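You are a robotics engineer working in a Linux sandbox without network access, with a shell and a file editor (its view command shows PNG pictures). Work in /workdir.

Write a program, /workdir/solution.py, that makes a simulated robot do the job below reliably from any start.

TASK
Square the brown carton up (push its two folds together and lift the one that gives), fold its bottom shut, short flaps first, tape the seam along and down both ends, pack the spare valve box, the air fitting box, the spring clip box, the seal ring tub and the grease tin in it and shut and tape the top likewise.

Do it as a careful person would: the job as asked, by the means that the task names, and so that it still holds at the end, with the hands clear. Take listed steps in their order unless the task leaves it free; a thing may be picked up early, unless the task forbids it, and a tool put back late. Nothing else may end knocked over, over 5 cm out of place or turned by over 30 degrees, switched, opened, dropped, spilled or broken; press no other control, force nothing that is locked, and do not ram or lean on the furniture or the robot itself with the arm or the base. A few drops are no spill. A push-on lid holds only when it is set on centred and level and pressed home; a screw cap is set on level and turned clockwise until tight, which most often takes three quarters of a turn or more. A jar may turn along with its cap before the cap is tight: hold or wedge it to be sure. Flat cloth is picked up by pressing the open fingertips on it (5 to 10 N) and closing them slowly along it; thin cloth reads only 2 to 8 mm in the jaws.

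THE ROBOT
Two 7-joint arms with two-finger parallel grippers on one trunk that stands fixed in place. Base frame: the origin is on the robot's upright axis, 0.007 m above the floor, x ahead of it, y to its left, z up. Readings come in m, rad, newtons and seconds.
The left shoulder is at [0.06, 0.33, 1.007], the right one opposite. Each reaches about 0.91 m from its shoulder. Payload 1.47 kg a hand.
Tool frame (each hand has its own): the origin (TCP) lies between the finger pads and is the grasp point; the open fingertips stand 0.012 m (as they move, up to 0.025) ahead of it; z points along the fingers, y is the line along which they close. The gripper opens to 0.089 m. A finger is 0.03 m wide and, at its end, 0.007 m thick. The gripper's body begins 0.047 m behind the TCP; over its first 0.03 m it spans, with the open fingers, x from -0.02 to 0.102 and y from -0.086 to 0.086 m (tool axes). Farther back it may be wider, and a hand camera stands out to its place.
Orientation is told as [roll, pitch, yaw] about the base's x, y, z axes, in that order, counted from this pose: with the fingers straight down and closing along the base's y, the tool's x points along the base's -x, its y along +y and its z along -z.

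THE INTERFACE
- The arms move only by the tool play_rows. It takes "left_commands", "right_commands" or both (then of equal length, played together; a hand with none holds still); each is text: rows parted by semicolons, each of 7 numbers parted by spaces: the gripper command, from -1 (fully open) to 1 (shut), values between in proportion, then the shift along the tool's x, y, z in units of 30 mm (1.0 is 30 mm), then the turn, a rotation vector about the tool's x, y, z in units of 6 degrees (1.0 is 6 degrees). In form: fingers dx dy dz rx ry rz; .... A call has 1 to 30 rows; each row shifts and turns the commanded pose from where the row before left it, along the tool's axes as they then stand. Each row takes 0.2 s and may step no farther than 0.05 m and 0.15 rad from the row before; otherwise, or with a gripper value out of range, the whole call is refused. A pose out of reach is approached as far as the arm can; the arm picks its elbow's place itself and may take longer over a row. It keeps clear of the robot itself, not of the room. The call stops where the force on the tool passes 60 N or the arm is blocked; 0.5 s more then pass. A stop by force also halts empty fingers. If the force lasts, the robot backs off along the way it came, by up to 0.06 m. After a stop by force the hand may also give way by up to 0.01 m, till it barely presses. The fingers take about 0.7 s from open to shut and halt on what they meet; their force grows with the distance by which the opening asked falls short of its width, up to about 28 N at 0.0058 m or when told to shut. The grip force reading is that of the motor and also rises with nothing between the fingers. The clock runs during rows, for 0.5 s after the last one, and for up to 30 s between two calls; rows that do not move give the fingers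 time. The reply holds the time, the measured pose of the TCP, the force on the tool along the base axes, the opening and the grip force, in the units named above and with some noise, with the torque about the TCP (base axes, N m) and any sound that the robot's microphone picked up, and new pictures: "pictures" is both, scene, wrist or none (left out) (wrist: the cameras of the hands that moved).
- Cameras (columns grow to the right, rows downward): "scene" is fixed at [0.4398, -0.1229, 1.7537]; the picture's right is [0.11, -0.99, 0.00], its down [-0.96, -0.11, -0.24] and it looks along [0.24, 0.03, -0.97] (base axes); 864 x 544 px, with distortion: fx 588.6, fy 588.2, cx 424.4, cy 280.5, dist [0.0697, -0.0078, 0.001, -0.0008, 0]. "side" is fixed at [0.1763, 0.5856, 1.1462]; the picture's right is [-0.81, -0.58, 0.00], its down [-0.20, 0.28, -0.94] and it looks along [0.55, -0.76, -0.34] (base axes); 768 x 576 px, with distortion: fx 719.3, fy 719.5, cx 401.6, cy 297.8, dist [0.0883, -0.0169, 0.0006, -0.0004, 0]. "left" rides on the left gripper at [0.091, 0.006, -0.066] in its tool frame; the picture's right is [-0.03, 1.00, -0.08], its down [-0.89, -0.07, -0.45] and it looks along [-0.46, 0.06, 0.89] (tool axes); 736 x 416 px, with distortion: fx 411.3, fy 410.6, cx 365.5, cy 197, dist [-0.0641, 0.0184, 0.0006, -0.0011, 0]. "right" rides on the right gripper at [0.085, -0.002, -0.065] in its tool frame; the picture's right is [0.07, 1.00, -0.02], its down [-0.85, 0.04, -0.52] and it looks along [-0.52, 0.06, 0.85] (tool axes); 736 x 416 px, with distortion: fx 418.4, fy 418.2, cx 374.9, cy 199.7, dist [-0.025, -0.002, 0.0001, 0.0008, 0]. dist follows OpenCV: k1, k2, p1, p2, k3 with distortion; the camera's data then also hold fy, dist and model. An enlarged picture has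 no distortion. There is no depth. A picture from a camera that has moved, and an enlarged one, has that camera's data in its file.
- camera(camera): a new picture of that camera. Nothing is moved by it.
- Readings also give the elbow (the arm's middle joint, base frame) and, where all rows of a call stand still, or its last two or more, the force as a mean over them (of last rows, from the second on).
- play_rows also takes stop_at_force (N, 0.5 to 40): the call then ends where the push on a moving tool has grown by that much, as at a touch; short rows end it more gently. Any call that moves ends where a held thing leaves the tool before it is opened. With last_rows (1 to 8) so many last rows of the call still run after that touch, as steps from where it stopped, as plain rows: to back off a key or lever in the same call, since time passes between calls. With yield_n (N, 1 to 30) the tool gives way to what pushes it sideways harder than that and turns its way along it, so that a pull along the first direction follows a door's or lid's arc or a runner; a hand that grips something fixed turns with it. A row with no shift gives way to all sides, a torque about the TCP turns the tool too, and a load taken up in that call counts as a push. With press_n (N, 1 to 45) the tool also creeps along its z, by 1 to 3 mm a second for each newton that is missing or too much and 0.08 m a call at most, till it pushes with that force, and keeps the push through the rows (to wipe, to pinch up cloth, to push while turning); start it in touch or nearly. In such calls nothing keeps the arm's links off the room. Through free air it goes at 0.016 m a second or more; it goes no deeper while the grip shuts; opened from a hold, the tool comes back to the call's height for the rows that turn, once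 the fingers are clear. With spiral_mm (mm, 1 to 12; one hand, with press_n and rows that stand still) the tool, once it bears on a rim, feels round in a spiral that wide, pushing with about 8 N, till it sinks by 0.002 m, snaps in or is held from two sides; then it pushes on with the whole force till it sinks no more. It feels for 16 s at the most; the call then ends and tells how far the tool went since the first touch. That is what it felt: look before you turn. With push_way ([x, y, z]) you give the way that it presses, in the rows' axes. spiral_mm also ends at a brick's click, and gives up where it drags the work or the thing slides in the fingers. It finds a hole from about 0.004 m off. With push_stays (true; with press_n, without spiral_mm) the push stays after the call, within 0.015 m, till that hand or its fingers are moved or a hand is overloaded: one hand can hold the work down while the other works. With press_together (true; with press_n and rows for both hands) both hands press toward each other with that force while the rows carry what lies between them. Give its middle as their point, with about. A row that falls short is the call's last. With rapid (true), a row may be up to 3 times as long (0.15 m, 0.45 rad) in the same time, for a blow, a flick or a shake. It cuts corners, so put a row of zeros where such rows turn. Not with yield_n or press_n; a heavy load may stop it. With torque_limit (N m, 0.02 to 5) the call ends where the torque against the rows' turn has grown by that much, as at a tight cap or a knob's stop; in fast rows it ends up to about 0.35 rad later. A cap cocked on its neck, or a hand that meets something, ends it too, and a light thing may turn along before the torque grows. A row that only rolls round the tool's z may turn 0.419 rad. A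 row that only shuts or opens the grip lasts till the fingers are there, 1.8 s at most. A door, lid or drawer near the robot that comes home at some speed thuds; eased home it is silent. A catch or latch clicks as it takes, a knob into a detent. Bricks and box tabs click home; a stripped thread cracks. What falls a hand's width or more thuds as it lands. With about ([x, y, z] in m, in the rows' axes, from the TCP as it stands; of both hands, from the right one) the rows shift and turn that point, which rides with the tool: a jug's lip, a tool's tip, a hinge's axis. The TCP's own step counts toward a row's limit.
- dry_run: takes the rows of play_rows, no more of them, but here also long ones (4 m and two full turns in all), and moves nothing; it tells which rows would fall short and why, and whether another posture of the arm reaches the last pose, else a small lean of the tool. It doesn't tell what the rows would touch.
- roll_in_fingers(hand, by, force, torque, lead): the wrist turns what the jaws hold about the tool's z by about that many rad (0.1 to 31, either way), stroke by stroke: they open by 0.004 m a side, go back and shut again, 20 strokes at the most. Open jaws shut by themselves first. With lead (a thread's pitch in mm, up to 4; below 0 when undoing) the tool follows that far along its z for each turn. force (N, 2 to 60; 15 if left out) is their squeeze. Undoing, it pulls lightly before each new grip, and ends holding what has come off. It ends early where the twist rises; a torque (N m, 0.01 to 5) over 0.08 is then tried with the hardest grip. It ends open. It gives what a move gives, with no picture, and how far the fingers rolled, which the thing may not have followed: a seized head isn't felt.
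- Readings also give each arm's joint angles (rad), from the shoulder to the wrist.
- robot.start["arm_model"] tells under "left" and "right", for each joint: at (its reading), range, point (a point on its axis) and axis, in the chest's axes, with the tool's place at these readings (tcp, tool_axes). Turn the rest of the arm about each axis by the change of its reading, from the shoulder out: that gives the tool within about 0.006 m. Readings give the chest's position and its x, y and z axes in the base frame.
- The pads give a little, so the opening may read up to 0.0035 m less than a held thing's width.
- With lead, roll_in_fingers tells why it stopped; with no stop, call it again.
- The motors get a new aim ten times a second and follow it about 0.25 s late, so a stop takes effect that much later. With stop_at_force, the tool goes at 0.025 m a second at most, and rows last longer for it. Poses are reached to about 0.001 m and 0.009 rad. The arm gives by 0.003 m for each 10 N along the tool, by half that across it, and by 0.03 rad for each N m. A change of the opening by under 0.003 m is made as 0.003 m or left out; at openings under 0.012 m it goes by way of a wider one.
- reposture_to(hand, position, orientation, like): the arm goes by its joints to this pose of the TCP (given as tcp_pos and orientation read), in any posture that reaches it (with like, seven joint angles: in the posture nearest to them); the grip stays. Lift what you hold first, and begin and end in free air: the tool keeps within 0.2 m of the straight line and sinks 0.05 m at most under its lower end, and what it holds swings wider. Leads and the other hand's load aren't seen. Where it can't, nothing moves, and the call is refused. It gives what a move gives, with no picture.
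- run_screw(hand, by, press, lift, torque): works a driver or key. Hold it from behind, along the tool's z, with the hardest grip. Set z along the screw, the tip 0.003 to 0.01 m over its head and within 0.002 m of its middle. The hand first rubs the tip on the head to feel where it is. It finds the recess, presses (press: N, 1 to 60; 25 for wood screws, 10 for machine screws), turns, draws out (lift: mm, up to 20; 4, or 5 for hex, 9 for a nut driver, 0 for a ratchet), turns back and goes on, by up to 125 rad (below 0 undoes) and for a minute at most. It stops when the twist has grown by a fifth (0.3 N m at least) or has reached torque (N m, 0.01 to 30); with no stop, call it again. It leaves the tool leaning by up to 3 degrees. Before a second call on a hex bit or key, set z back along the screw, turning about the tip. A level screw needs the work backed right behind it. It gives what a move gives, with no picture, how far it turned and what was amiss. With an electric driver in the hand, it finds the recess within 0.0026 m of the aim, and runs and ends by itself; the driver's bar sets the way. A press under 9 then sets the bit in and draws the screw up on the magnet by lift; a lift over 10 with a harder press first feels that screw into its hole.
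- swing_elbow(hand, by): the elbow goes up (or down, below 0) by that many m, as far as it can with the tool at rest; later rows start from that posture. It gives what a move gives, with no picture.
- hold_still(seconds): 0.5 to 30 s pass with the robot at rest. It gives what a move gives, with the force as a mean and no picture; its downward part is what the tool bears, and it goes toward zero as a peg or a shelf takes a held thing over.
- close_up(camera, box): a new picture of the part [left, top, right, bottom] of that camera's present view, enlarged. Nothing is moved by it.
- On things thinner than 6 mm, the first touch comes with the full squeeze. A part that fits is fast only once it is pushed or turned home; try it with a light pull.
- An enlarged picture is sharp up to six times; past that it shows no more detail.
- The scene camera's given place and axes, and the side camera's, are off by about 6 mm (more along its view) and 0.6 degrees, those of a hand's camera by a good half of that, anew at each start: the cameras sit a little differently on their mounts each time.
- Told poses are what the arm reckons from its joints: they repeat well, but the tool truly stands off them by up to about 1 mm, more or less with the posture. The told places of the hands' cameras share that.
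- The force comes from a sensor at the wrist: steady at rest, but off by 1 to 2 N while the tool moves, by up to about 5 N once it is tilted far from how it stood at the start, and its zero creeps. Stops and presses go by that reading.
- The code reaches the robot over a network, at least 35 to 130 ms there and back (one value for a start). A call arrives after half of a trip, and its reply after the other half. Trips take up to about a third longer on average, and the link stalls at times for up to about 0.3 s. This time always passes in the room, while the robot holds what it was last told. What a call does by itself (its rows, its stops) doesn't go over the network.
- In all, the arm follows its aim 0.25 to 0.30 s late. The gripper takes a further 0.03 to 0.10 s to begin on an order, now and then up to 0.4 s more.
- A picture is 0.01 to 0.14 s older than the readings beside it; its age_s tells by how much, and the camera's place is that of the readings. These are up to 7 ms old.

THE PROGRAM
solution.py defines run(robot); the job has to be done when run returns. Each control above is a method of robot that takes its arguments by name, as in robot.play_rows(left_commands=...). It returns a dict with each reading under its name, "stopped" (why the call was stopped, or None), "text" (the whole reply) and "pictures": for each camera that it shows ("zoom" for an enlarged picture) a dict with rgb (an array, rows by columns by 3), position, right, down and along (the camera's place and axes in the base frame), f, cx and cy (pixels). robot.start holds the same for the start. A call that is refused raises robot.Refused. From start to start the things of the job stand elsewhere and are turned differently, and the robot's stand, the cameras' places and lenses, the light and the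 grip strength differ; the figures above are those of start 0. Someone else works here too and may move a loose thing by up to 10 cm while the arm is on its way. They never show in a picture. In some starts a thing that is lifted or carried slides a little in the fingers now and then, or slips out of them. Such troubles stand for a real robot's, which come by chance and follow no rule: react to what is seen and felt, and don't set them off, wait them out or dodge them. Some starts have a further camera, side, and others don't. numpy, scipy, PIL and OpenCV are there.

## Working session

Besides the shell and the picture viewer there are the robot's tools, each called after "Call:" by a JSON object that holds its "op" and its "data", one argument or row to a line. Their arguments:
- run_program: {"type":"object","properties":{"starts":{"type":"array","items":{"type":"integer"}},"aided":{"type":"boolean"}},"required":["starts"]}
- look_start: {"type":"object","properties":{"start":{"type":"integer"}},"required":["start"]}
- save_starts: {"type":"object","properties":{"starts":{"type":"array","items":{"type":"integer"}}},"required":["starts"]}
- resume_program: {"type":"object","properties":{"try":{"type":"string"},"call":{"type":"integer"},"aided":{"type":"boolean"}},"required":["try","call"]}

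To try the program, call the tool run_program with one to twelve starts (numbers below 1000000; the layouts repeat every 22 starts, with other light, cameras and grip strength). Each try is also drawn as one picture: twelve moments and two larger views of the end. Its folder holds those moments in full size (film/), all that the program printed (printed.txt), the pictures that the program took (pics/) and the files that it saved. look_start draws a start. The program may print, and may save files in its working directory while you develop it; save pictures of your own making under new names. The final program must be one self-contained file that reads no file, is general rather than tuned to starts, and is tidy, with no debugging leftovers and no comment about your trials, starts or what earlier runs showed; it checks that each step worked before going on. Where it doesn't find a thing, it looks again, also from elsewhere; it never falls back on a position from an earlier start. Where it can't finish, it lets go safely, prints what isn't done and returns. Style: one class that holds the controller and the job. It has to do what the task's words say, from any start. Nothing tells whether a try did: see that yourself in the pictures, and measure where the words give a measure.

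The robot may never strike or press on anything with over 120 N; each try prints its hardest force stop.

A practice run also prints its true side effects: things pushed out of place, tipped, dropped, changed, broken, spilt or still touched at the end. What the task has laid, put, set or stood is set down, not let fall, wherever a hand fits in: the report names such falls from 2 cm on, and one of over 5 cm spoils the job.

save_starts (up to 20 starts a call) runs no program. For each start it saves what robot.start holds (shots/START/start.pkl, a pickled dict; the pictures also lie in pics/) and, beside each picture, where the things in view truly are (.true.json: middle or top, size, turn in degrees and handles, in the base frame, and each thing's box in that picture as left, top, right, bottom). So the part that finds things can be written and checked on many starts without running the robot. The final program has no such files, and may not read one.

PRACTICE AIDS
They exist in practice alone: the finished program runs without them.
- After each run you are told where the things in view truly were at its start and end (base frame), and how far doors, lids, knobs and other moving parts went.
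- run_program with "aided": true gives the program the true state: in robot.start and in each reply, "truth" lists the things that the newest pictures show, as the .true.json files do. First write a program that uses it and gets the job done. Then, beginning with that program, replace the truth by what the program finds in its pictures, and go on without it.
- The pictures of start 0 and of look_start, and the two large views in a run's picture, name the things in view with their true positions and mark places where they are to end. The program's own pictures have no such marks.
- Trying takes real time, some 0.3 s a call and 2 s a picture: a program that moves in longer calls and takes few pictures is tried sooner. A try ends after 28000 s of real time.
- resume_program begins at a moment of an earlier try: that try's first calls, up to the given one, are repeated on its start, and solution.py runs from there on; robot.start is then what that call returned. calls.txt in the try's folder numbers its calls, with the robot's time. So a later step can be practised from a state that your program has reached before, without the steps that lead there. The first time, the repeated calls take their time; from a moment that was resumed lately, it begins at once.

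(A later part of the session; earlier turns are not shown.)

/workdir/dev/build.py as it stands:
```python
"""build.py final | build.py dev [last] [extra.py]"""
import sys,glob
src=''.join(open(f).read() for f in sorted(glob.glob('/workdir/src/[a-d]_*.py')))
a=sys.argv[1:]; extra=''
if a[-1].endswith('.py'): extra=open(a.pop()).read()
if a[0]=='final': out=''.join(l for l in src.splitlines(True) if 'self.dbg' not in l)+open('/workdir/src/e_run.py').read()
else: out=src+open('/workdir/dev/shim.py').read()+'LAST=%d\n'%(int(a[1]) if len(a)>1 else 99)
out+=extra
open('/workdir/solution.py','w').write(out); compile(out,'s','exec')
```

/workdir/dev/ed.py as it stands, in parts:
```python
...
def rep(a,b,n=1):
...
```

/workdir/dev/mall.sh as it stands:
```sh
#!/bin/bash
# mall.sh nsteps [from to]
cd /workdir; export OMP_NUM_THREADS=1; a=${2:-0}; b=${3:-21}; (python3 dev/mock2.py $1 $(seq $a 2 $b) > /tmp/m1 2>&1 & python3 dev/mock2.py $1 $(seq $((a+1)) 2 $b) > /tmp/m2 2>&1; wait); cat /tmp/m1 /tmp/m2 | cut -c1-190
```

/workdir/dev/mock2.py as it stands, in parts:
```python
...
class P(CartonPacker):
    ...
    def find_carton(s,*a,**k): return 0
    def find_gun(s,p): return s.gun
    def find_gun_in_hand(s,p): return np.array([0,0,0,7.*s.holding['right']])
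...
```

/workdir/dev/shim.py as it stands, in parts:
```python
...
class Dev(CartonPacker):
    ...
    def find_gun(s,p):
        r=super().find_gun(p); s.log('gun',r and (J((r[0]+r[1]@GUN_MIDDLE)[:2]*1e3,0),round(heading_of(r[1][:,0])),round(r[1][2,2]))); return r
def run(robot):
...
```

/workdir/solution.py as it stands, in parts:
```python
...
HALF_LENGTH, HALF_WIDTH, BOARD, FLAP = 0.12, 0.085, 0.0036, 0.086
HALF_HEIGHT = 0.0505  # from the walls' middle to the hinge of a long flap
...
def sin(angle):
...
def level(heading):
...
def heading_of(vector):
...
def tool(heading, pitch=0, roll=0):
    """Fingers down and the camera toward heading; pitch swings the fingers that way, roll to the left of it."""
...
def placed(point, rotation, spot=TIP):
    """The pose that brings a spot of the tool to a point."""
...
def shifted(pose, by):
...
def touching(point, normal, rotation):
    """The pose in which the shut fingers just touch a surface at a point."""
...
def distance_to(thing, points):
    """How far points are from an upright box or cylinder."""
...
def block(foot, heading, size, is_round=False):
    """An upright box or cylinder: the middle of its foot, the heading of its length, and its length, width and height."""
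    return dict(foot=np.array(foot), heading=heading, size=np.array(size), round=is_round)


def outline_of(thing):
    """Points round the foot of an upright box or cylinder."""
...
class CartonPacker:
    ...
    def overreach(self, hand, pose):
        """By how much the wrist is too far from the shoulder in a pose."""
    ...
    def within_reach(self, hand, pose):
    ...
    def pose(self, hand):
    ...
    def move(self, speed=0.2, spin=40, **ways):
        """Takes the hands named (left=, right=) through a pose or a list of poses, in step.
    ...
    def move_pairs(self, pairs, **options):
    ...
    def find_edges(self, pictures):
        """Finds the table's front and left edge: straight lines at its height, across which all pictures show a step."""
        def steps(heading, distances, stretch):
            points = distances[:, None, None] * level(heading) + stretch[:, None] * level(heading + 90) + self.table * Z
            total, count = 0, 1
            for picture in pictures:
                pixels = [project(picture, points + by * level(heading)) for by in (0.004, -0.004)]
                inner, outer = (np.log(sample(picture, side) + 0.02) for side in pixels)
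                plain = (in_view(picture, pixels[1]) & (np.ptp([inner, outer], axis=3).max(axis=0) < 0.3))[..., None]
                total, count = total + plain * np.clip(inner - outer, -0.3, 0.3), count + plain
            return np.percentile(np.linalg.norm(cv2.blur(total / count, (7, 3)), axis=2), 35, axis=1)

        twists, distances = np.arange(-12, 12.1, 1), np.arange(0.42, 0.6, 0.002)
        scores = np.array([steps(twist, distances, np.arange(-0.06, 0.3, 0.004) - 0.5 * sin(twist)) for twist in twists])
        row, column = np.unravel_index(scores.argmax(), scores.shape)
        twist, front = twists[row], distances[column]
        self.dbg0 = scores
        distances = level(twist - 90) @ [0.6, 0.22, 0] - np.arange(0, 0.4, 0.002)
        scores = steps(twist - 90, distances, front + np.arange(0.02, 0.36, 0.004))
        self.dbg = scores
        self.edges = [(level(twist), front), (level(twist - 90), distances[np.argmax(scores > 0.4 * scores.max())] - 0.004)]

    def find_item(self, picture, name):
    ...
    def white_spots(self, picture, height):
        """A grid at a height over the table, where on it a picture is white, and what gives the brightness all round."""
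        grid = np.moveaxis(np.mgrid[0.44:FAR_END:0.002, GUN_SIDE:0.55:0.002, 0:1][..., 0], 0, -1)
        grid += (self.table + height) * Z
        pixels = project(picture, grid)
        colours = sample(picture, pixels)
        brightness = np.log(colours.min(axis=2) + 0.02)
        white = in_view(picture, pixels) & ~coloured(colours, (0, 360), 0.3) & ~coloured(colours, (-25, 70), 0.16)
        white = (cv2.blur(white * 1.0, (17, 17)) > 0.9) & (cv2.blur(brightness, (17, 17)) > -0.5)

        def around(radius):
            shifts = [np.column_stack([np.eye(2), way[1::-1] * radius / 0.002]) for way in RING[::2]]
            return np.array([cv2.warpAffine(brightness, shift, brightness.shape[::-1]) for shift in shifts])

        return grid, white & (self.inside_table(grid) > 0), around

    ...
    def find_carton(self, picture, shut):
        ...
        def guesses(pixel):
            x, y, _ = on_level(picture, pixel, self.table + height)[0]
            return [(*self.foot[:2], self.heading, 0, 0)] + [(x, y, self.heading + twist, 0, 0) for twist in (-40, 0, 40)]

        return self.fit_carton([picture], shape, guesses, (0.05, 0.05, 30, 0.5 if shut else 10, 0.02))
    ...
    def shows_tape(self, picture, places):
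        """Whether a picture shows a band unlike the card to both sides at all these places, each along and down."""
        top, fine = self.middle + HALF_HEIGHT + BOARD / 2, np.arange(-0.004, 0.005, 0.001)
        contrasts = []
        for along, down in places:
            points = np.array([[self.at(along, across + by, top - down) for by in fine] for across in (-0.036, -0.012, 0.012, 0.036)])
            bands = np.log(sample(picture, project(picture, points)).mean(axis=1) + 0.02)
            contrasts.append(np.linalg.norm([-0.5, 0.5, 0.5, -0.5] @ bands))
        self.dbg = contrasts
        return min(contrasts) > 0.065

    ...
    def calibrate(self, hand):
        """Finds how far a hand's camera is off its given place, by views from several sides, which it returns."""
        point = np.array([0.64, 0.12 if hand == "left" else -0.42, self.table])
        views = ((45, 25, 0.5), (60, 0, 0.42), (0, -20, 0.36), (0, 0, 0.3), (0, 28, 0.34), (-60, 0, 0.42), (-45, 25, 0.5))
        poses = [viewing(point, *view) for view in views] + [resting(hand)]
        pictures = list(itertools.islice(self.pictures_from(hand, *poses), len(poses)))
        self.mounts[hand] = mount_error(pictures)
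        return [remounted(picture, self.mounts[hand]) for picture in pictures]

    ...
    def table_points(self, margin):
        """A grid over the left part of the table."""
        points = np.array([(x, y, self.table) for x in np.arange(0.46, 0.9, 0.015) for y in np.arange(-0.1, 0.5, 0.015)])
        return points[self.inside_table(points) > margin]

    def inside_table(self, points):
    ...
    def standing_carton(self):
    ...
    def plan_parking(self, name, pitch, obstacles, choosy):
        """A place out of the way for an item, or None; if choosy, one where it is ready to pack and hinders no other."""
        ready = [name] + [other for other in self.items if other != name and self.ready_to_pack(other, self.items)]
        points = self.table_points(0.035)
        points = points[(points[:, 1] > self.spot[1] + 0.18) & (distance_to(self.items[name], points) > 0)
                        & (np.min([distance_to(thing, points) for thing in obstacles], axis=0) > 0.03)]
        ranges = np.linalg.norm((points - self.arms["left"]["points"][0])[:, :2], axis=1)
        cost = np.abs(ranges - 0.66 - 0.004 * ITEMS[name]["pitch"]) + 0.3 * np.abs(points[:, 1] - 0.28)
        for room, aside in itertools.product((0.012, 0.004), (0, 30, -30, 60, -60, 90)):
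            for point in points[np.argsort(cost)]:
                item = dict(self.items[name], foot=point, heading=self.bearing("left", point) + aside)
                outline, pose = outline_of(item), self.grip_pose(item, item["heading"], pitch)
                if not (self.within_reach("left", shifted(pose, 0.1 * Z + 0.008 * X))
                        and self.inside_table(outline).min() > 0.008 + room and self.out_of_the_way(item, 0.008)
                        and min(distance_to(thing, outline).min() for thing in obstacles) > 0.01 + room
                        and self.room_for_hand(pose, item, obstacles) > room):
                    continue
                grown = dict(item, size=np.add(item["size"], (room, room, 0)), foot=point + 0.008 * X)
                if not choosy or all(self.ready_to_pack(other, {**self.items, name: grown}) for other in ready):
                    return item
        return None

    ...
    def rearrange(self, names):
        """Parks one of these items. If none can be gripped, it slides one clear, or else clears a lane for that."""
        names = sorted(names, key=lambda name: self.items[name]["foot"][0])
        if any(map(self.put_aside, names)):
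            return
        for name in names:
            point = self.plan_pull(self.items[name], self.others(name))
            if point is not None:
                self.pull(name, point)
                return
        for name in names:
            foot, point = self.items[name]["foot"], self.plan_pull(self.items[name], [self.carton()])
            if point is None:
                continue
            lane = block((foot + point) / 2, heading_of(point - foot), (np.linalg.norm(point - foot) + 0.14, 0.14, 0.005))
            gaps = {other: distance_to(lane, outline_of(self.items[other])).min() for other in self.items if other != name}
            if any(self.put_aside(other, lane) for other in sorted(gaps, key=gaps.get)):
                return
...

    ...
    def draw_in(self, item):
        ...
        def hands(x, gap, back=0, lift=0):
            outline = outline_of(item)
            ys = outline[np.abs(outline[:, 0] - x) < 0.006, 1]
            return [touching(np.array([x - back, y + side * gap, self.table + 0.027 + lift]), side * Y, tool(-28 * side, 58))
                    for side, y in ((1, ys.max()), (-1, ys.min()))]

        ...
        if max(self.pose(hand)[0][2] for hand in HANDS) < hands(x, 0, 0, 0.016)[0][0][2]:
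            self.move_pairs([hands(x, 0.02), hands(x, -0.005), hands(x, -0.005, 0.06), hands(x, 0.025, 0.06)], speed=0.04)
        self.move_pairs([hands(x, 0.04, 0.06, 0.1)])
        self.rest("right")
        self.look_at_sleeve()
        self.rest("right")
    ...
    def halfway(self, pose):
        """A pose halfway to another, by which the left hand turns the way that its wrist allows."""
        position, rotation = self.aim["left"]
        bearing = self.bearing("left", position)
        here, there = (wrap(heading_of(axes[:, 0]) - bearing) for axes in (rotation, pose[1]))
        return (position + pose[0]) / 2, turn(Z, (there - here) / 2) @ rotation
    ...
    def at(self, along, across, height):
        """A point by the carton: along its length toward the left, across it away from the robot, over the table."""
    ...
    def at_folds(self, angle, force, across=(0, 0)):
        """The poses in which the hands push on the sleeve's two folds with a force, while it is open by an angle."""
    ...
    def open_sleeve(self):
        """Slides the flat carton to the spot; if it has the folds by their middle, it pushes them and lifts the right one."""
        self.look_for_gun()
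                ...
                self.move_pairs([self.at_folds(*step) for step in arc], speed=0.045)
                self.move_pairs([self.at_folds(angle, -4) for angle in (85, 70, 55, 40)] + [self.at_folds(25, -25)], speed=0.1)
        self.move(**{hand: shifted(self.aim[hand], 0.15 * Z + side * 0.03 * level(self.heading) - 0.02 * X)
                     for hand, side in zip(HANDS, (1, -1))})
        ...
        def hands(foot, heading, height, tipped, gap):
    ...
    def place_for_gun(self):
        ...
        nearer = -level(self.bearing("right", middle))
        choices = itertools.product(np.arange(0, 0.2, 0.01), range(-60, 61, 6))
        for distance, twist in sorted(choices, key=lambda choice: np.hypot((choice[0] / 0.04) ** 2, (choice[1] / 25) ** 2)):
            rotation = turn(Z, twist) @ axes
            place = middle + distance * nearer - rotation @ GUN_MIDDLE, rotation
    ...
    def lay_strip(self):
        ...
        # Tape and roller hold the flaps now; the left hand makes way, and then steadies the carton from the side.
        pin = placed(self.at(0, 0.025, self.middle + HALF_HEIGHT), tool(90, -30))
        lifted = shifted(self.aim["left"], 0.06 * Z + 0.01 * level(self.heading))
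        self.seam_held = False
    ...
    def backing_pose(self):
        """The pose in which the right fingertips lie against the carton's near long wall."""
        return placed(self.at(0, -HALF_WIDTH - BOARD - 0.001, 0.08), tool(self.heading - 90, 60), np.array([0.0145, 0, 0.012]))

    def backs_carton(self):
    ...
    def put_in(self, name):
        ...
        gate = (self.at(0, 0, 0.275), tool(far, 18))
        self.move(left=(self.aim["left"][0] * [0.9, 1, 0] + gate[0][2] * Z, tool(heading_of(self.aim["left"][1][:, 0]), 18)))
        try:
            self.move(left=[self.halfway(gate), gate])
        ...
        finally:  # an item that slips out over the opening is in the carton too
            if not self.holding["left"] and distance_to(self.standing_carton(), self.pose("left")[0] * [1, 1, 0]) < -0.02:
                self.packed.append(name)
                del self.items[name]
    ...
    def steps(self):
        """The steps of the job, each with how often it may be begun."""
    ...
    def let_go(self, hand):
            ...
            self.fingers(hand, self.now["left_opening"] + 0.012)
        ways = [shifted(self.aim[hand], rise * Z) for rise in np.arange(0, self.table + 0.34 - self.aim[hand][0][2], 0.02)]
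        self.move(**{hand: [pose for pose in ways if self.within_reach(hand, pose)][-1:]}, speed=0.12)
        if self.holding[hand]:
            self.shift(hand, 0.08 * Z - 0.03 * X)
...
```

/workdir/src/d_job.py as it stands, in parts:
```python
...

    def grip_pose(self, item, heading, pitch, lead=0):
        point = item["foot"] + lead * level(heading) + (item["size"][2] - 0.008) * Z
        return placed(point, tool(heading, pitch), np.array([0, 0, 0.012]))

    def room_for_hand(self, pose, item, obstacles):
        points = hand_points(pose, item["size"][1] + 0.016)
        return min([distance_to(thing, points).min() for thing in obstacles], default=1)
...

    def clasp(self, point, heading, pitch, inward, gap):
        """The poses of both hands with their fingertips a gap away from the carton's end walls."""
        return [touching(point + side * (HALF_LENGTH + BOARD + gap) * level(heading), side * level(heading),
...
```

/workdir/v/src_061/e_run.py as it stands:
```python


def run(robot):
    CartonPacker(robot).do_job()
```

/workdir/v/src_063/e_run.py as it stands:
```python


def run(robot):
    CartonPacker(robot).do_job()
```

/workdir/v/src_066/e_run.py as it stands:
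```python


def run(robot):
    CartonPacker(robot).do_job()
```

```bash
cd /workdir && cat > /tmp/e2.py <<'E'
import sys; sys.path.insert(0,'/workdir/dev')
from ed import *
rep('''        pin = placed(self.at(0, 0.025, self.middle + HALF_HEIGHT), tool(90, -30))
''','''        pins = [placed(self.at(0, 0.025, self.middle + HALF_HEIGHT), tool(90, -pitch)) for pitch in (30, 37, 44)]
        pin = min(pins, key=lambda pose: self.overreach("left", shifted(pose, 0.025 * Z)))
''')
rep('"""An upright box or cylinder: the middle of its foot, the heading of its length, and its length, width and height."""','"""An upright box or cylinder: the middle of its foot, its heading, and its length, width and height."""')
rep('''"""Finds the table's front and left edge: straight lines at its height, across which all pictures show a step."""''','''"""Finds the table's front and left edge: lines at its height across which all pictures show a step."""''')
rep('''        twists, distances = np.arange(-12, 12.1, 1), np.arange(0.42, 0.6, 0.002)
        scores = np.array([steps(twist, distances, np.arange(-0.06, 0.3, 0.004) - 0.5 * sin(twist)) for twist in twists])
''','''        twists, distances, stretch = np.arange(-12, 12.1, 1), np.arange(0.42, 0.6, 0.002), np.arange(-0.06, 0.3, 0.004)
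        scores = np.array([steps(twist, distances, stretch - 0.5 * sin(twist)) for twist in twists])
''')
rep('''        self.dbg0 = scores
''','')
rep('''        self.dbg = scores
        self.edges = [(level(twist), front), (level(twist - 90), distances[np.argmax(scores > 0.4 * scores.max())] - 0.004)]
''','''        left = distances[np.argmax(scores > 0.4 * scores.max())] - 0.004
        self.edges = [(level(twist), front), (level(twist - 90), left)]
''')
rep('''"""A grid at a height over the table, where on it a picture is white, and what gives the brightness all round."""''','''"""Samples a picture on a grid at a height over the table.

        Returns the grid, where it is white, and a function that gives the brightness at a radius round its points.
        """''')
rep('''            return [(*self.foot[:2], self.heading, 0, 0)] + [(x, y, self.heading + twist, 0, 0) for twist in (-40, 0, 40)]
''','''            expected = (*self.foot[:2], self.heading, 0, 0)
            return [expected] + [(x, y, self.heading + twist, 0, 0) for twist in (-40, 0, 40)]
''')
rep('''            points = np.array([[self.at(along, across + by, top - down) for by in fine] for across in (-0.036, -0.012, 0.012, 0.036)])
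''','''            points = np.array([[self.at(along, across + by, top - down) for by in fine]
                               for across in (-0.036, -0.012, 0.012, 0.036)])
''')
rep('''        views = ((45, 25, 0.5), (60, 0, 0.42), (0, -20, 0.36), (0, 0, 0.3), (0, 28, 0.34), (-60, 0, 0.42), (-45, 25, 0.5))
''','''        views = ((45, 25, 0.5), (60, 0, 0.42), (0, -20, 0.36), (0, 0, 0.3),
                 (0, 28, 0.34), (-60, 0, 0.42), (-45, 25, 0.5))
''')
rep('''        points = np.array([(x, y, self.table) for x in np.arange(0.46, 0.9, 0.015) for y in np.arange(-0.1, 0.5, 0.015)])
''','''        points = np.array([(x, y, self.table) for x in np.arange(0.46, 0.9, 0.015)
                           for y in np.arange(-0.1, 0.5, 0.015)])
''')
rep('''"""A place out of the way for an item, or None; if choosy, one where it is ready to pack and hinders no other."""''','''"""A place out of the way for an item, or None; if choosy, one where it is ready to pack and hinders none."""''')
rep('''            lane = block((foot + point) / 2, heading_of(point - foot), (np.linalg.norm(point - foot) + 0.14, 0.14, 0.005))
            gaps = {other: distance_to(lane, outline_of(self.items[other])).min() for other in self.items if other != name}
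''','''            way = point - foot
            lane = block(foot + way / 2, heading_of(way), (np.linalg.norm(way) + 0.14, 0.14, 0.005))
            gaps = {other: distance_to(lane, outline_of(item)).min()
                    for other, item in self.items.items() if other != name}
''')
rep('''            outline = outline_of(item)
            ys = outline[np.abs(outline[:, 0] - x) < 0.006, 1]
            return [touching(np.array([x - back, y + side * gap, self.table + 0.027 + lift]), side * Y, tool(-28 * side, 58))
''','''            outline, z = outline_of(item), self.table + 0.027 + lift
            ys = outline[np.abs(outline[:, 0] - x) < 0.006, 1]
            return [touching(np.array([x - back, y + side * gap, z]), side * Y, tool(-28 * side, 58))
''')
rep('''            self.move_pairs([hands(x, 0.02), hands(x, -0.005), hands(x, -0.005, 0.06), hands(x, 0.025, 0.06)], speed=0.04)
''','''            self.move_pairs([hands(x, 0.02), hands(x, -0.005), hands(x, -0.005, 0.06), hands(x, 0.025, 0.06)],
                            speed=0.04)
''')
rep('''"""Slides the flat carton to the spot; if it has the folds by their middle, it pushes them and lifts the right one."""''','''"""Slides the flat carton to the spot between both hands.

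        If they have the folds by their middle, they then push these together and lift the right one, which gives.
        """''')
rep('''                self.move_pairs([self.at_folds(angle, -4) for angle in (85, 70, 55, 40)] + [self.at_folds(25, -25)], speed=0.1)
''','''                back = [(85, -4), (70, -4), (55, -4), (40, -4), (25, -25)]
                self.move_pairs([self.at_folds(*step) for step in back], speed=0.1)
''')
rep('''        choices = itertools.product(np.arange(0, 0.2, 0.01), range(-60, 61, 6))
        for distance, twist in sorted(choices, key=lambda choice: np.hypot((choice[0] / 0.04) ** 2, (choice[1] / 25) ** 2)):
''','''        choices = itertools.product(np.arange(0, 0.2, 0.01), range(-60, 61, 6))
        for distance, twist in sorted(choices, key=lambda choice: (choice[0] / 0.04) ** 4 + (choice[1] / 25) ** 4):
''')
rep('''        return placed(self.at(0, -HALF_WIDTH - BOARD - 0.001, 0.08), tool(self.heading - 90, 60), np.array([0.0145, 0, 0.012]))
''','''        point = self.at(0, -HALF_WIDTH - BOARD - 0.001, 0.08)
        return placed(point, tool(self.heading - 90, 60), np.array([0.0145, 0, 0.012]))
''')
rep('''        self.move(left=(self.aim["left"][0] * [0.9, 1, 0] + gate[0][2] * Z, tool(heading_of(self.aim["left"][1][:, 0]), 18)))
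''','''        position, rotation = self.aim["left"]
        self.move(left=(position * [0.9, 1, 0] + gate[0][2] * Z, tool(heading_of(rotation[:, 0]), 18)))
''')
rep('''            if not self.holding["left"] and distance_to(self.standing_carton(), self.pose("left")[0] * [1, 1, 0]) < -0.02:
''','''            over_opening = distance_to(self.standing_carton(), self.pose("left")[0] * [1, 1, 0])[0] < -0.02
            if over_opening and not self.holding["left"]:
''')
rep('''        ways = [shifted(self.aim[hand], rise * Z) for rise in np.arange(0, self.table + 0.34 - self.aim[hand][0][2], 0.02)]
        self.move(**{hand: [pose for pose in ways if self.within_reach(hand, pose)][-1:]}, speed=0.12)
''','''        rises = np.arange(0, self.table + 0.34 - self.aim[hand][0][2], 0.02)
        above = [shifted(self.aim[hand], rise * Z) for rise in rises]
        self.move(**{hand: [pose for pose in above if self.within_reach(hand, pose)][-1:]}, speed=0.12)
''')
E
python3 /tmp/e2.py; awk 'length>120{print FILENAME":"FNR": "$0}' src/*.py; grep -n "self.dbg" src/*.py; python3 dev/build.py final; cat > dev/unused.py <<'E'
import ast,collections,re
src=open('/workdir/solution.py').read(); t=ast.parse(src)
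c=collections.Counter(re.findall(r'[A-Za-z_]\w*',src))
for n in ast.walk(t):
    if isinstance(n,ast.FunctionDef):
        if c[n.name]<2: print('unused def',n.name)
        loads={x.id for x in ast.walk(n) if isinstance(x,ast.Name) and isinstance(x.ctx,ast.Load)}
        for x in ast.walk(n):
            if isinstance(x,ast.Name) and isinstance(x.ctx,ast.Store) and x.id not in loads and x.id!='_': print('unused var',n.name,x.id)
        for a in n.args.args:
            if a.arg not in loads: print('unused arg',n.name,a.arg)
for n in t.body:
    if isinstance(n,ast.Assign):
        for x in ast.walk(n):
            if isinstance(x,ast.Name) and isinstance(x.ctx,ast.Store) and c[x.id]<2: print('unused const',x.id)
E
python3 dev/unused.py; python3 dev/build.py dev
```

```text
src/c_see.py:95:        self.dbg = scores.max()
src/c_see.py:127:        self.dbg = share, shape(*numbers)
src/c_see.py:184:        self.dbg = hubs, handles
src/c_see.py:235:        self.dbg = contrasts
unused def run
unused def __init__
unused arg grip_pose self
unused arg room_for_hand self
unused arg clasp self
```

```bash
cd /workdir && cat > /tmp/e3.py <<'E'
import sys; sys.path.insert(0,'/workdir/dev')
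from ed import *
rep("    def grip_pose(self, item, heading, pitch, lead=0):\n","    @staticmethod\n    def grip_pose(item, heading, pitch, lead=0):\n")
rep("    def room_for_hand(self, pose, item, obstacles):\n","    @staticmethod\n    def room_for_hand(pose, item, obstacles):\n")
rep("    def clasp(self, point, heading, pitch, inward, gap):\n","    @staticmethod\n    def clasp(point, heading, pitch, inward, gap):\n")
E
python3 /tmp/e3.py; python3 dev/build.py dev; time dev/mall.sh 9 0 6 2>&1 | tail -12; python3 dev/build.py dev
```

```text
    for name,step,_ in s.steps()[:int(sys.argv[1])]: step()
                                                     ~~~~^^
  File "<string>", line 955, in get_bearings
  File "<string>", line 915, in look_for_gun
TypeError: P.find_gun() got an unexpected keyword argument 'handle_seen'
Traceback (most recent call last):
  File "/workdir/dev/mock2.py", line 63, in <module>
    for name,step,_ in s.steps()[:int(sys.argv[1])]: step()
                                                     ~~~~^^
  File "<string>", line 955, in get_bearings
  File "<string>", line 915, in look_for_gun
TypeError: P.find_gun() got an unexpected keyword argument 'handle_seen'
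real	0m0.688s
user	0m1.111s
sys	0m0.155s
```

```bash
cd /workdir && sed -i 's/def find_gun(s,p)/def find_gun(s,p,**k)/' dev/mock2.py && sed -i 's/def find_gun(s,p):/def find_gun(s,p,**k):/; s/super().find_gun(p);/super().find_gun(p,**k);/' dev/shim.py && grep -n "find_gun(" dev/mock2.py dev/shim.py | cut -c1-120; time dev/mall.sh 9 0 6 2>&1 | tail -12; python3 dev/build.py dev
```

```text
dev/mock2.py:36:    def find_gun(s,p,**k): return s.gun
dev/shim.py:62:    def find_gun(s,p,**k):
dev/shim.py:63:        r=super().find_gun(p,**k); s.log('gun',r and (J((r[0]+r[1]@GUN_MIDDLE)[:2]*1e3,0),round(heading_o
pull valve 0.08 clasp (0, 0) 0 ok t 655 cpu 1 parks 3 0.018 0.48
pull ring 0.09 clasp (-0.04, 0) clasp (0, 0) 2 ok t 694 cpu 2 parks 4 0.018 0.45
clasp (-0.04, -0.04) clasp (0, 0) 4 ok t 637 cpu 1 parks 3 0.018 0.47
pull valve 0.13 clasp (-0.1, -0.1) clasp (0, 0) 6 ok t 679 cpu 2 parks 3 0.018 0.46
clasp (-0.04, -0.04) clasp (0, 0) 1 ok t 649 cpu 1 parks 4 0.017 0.26
pull clip 0.14 clasp (0, 0) 3 ok t 671 cpu 2 parks 4 0.018 0.46
clasp (0, 0)    !jump left 4 [-0.22  0.11  0.7   2.19 -1.41  0.01  1.33] [-0.19 -0.04  0.71  2.32 -0.66 -0.03  0.68]
    right hand out of reach row 9 err 0.021 q [ 0.15  0.01  0.37  2.24 -0.71 -0.04  3.03]
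5 FAIL tape the top a pose was out of reach ['tape_seam:1737', 'lay_strip:1710', 'roll_on_seam:56', 'roll:59'] t 572 cpu 1 parks 3 0.018 0.08 right roll:1686<roll:59<roll_on_seam:56<lay_stri
real	0m6.595s
user	0m11.265s
sys	0m0.177s
```

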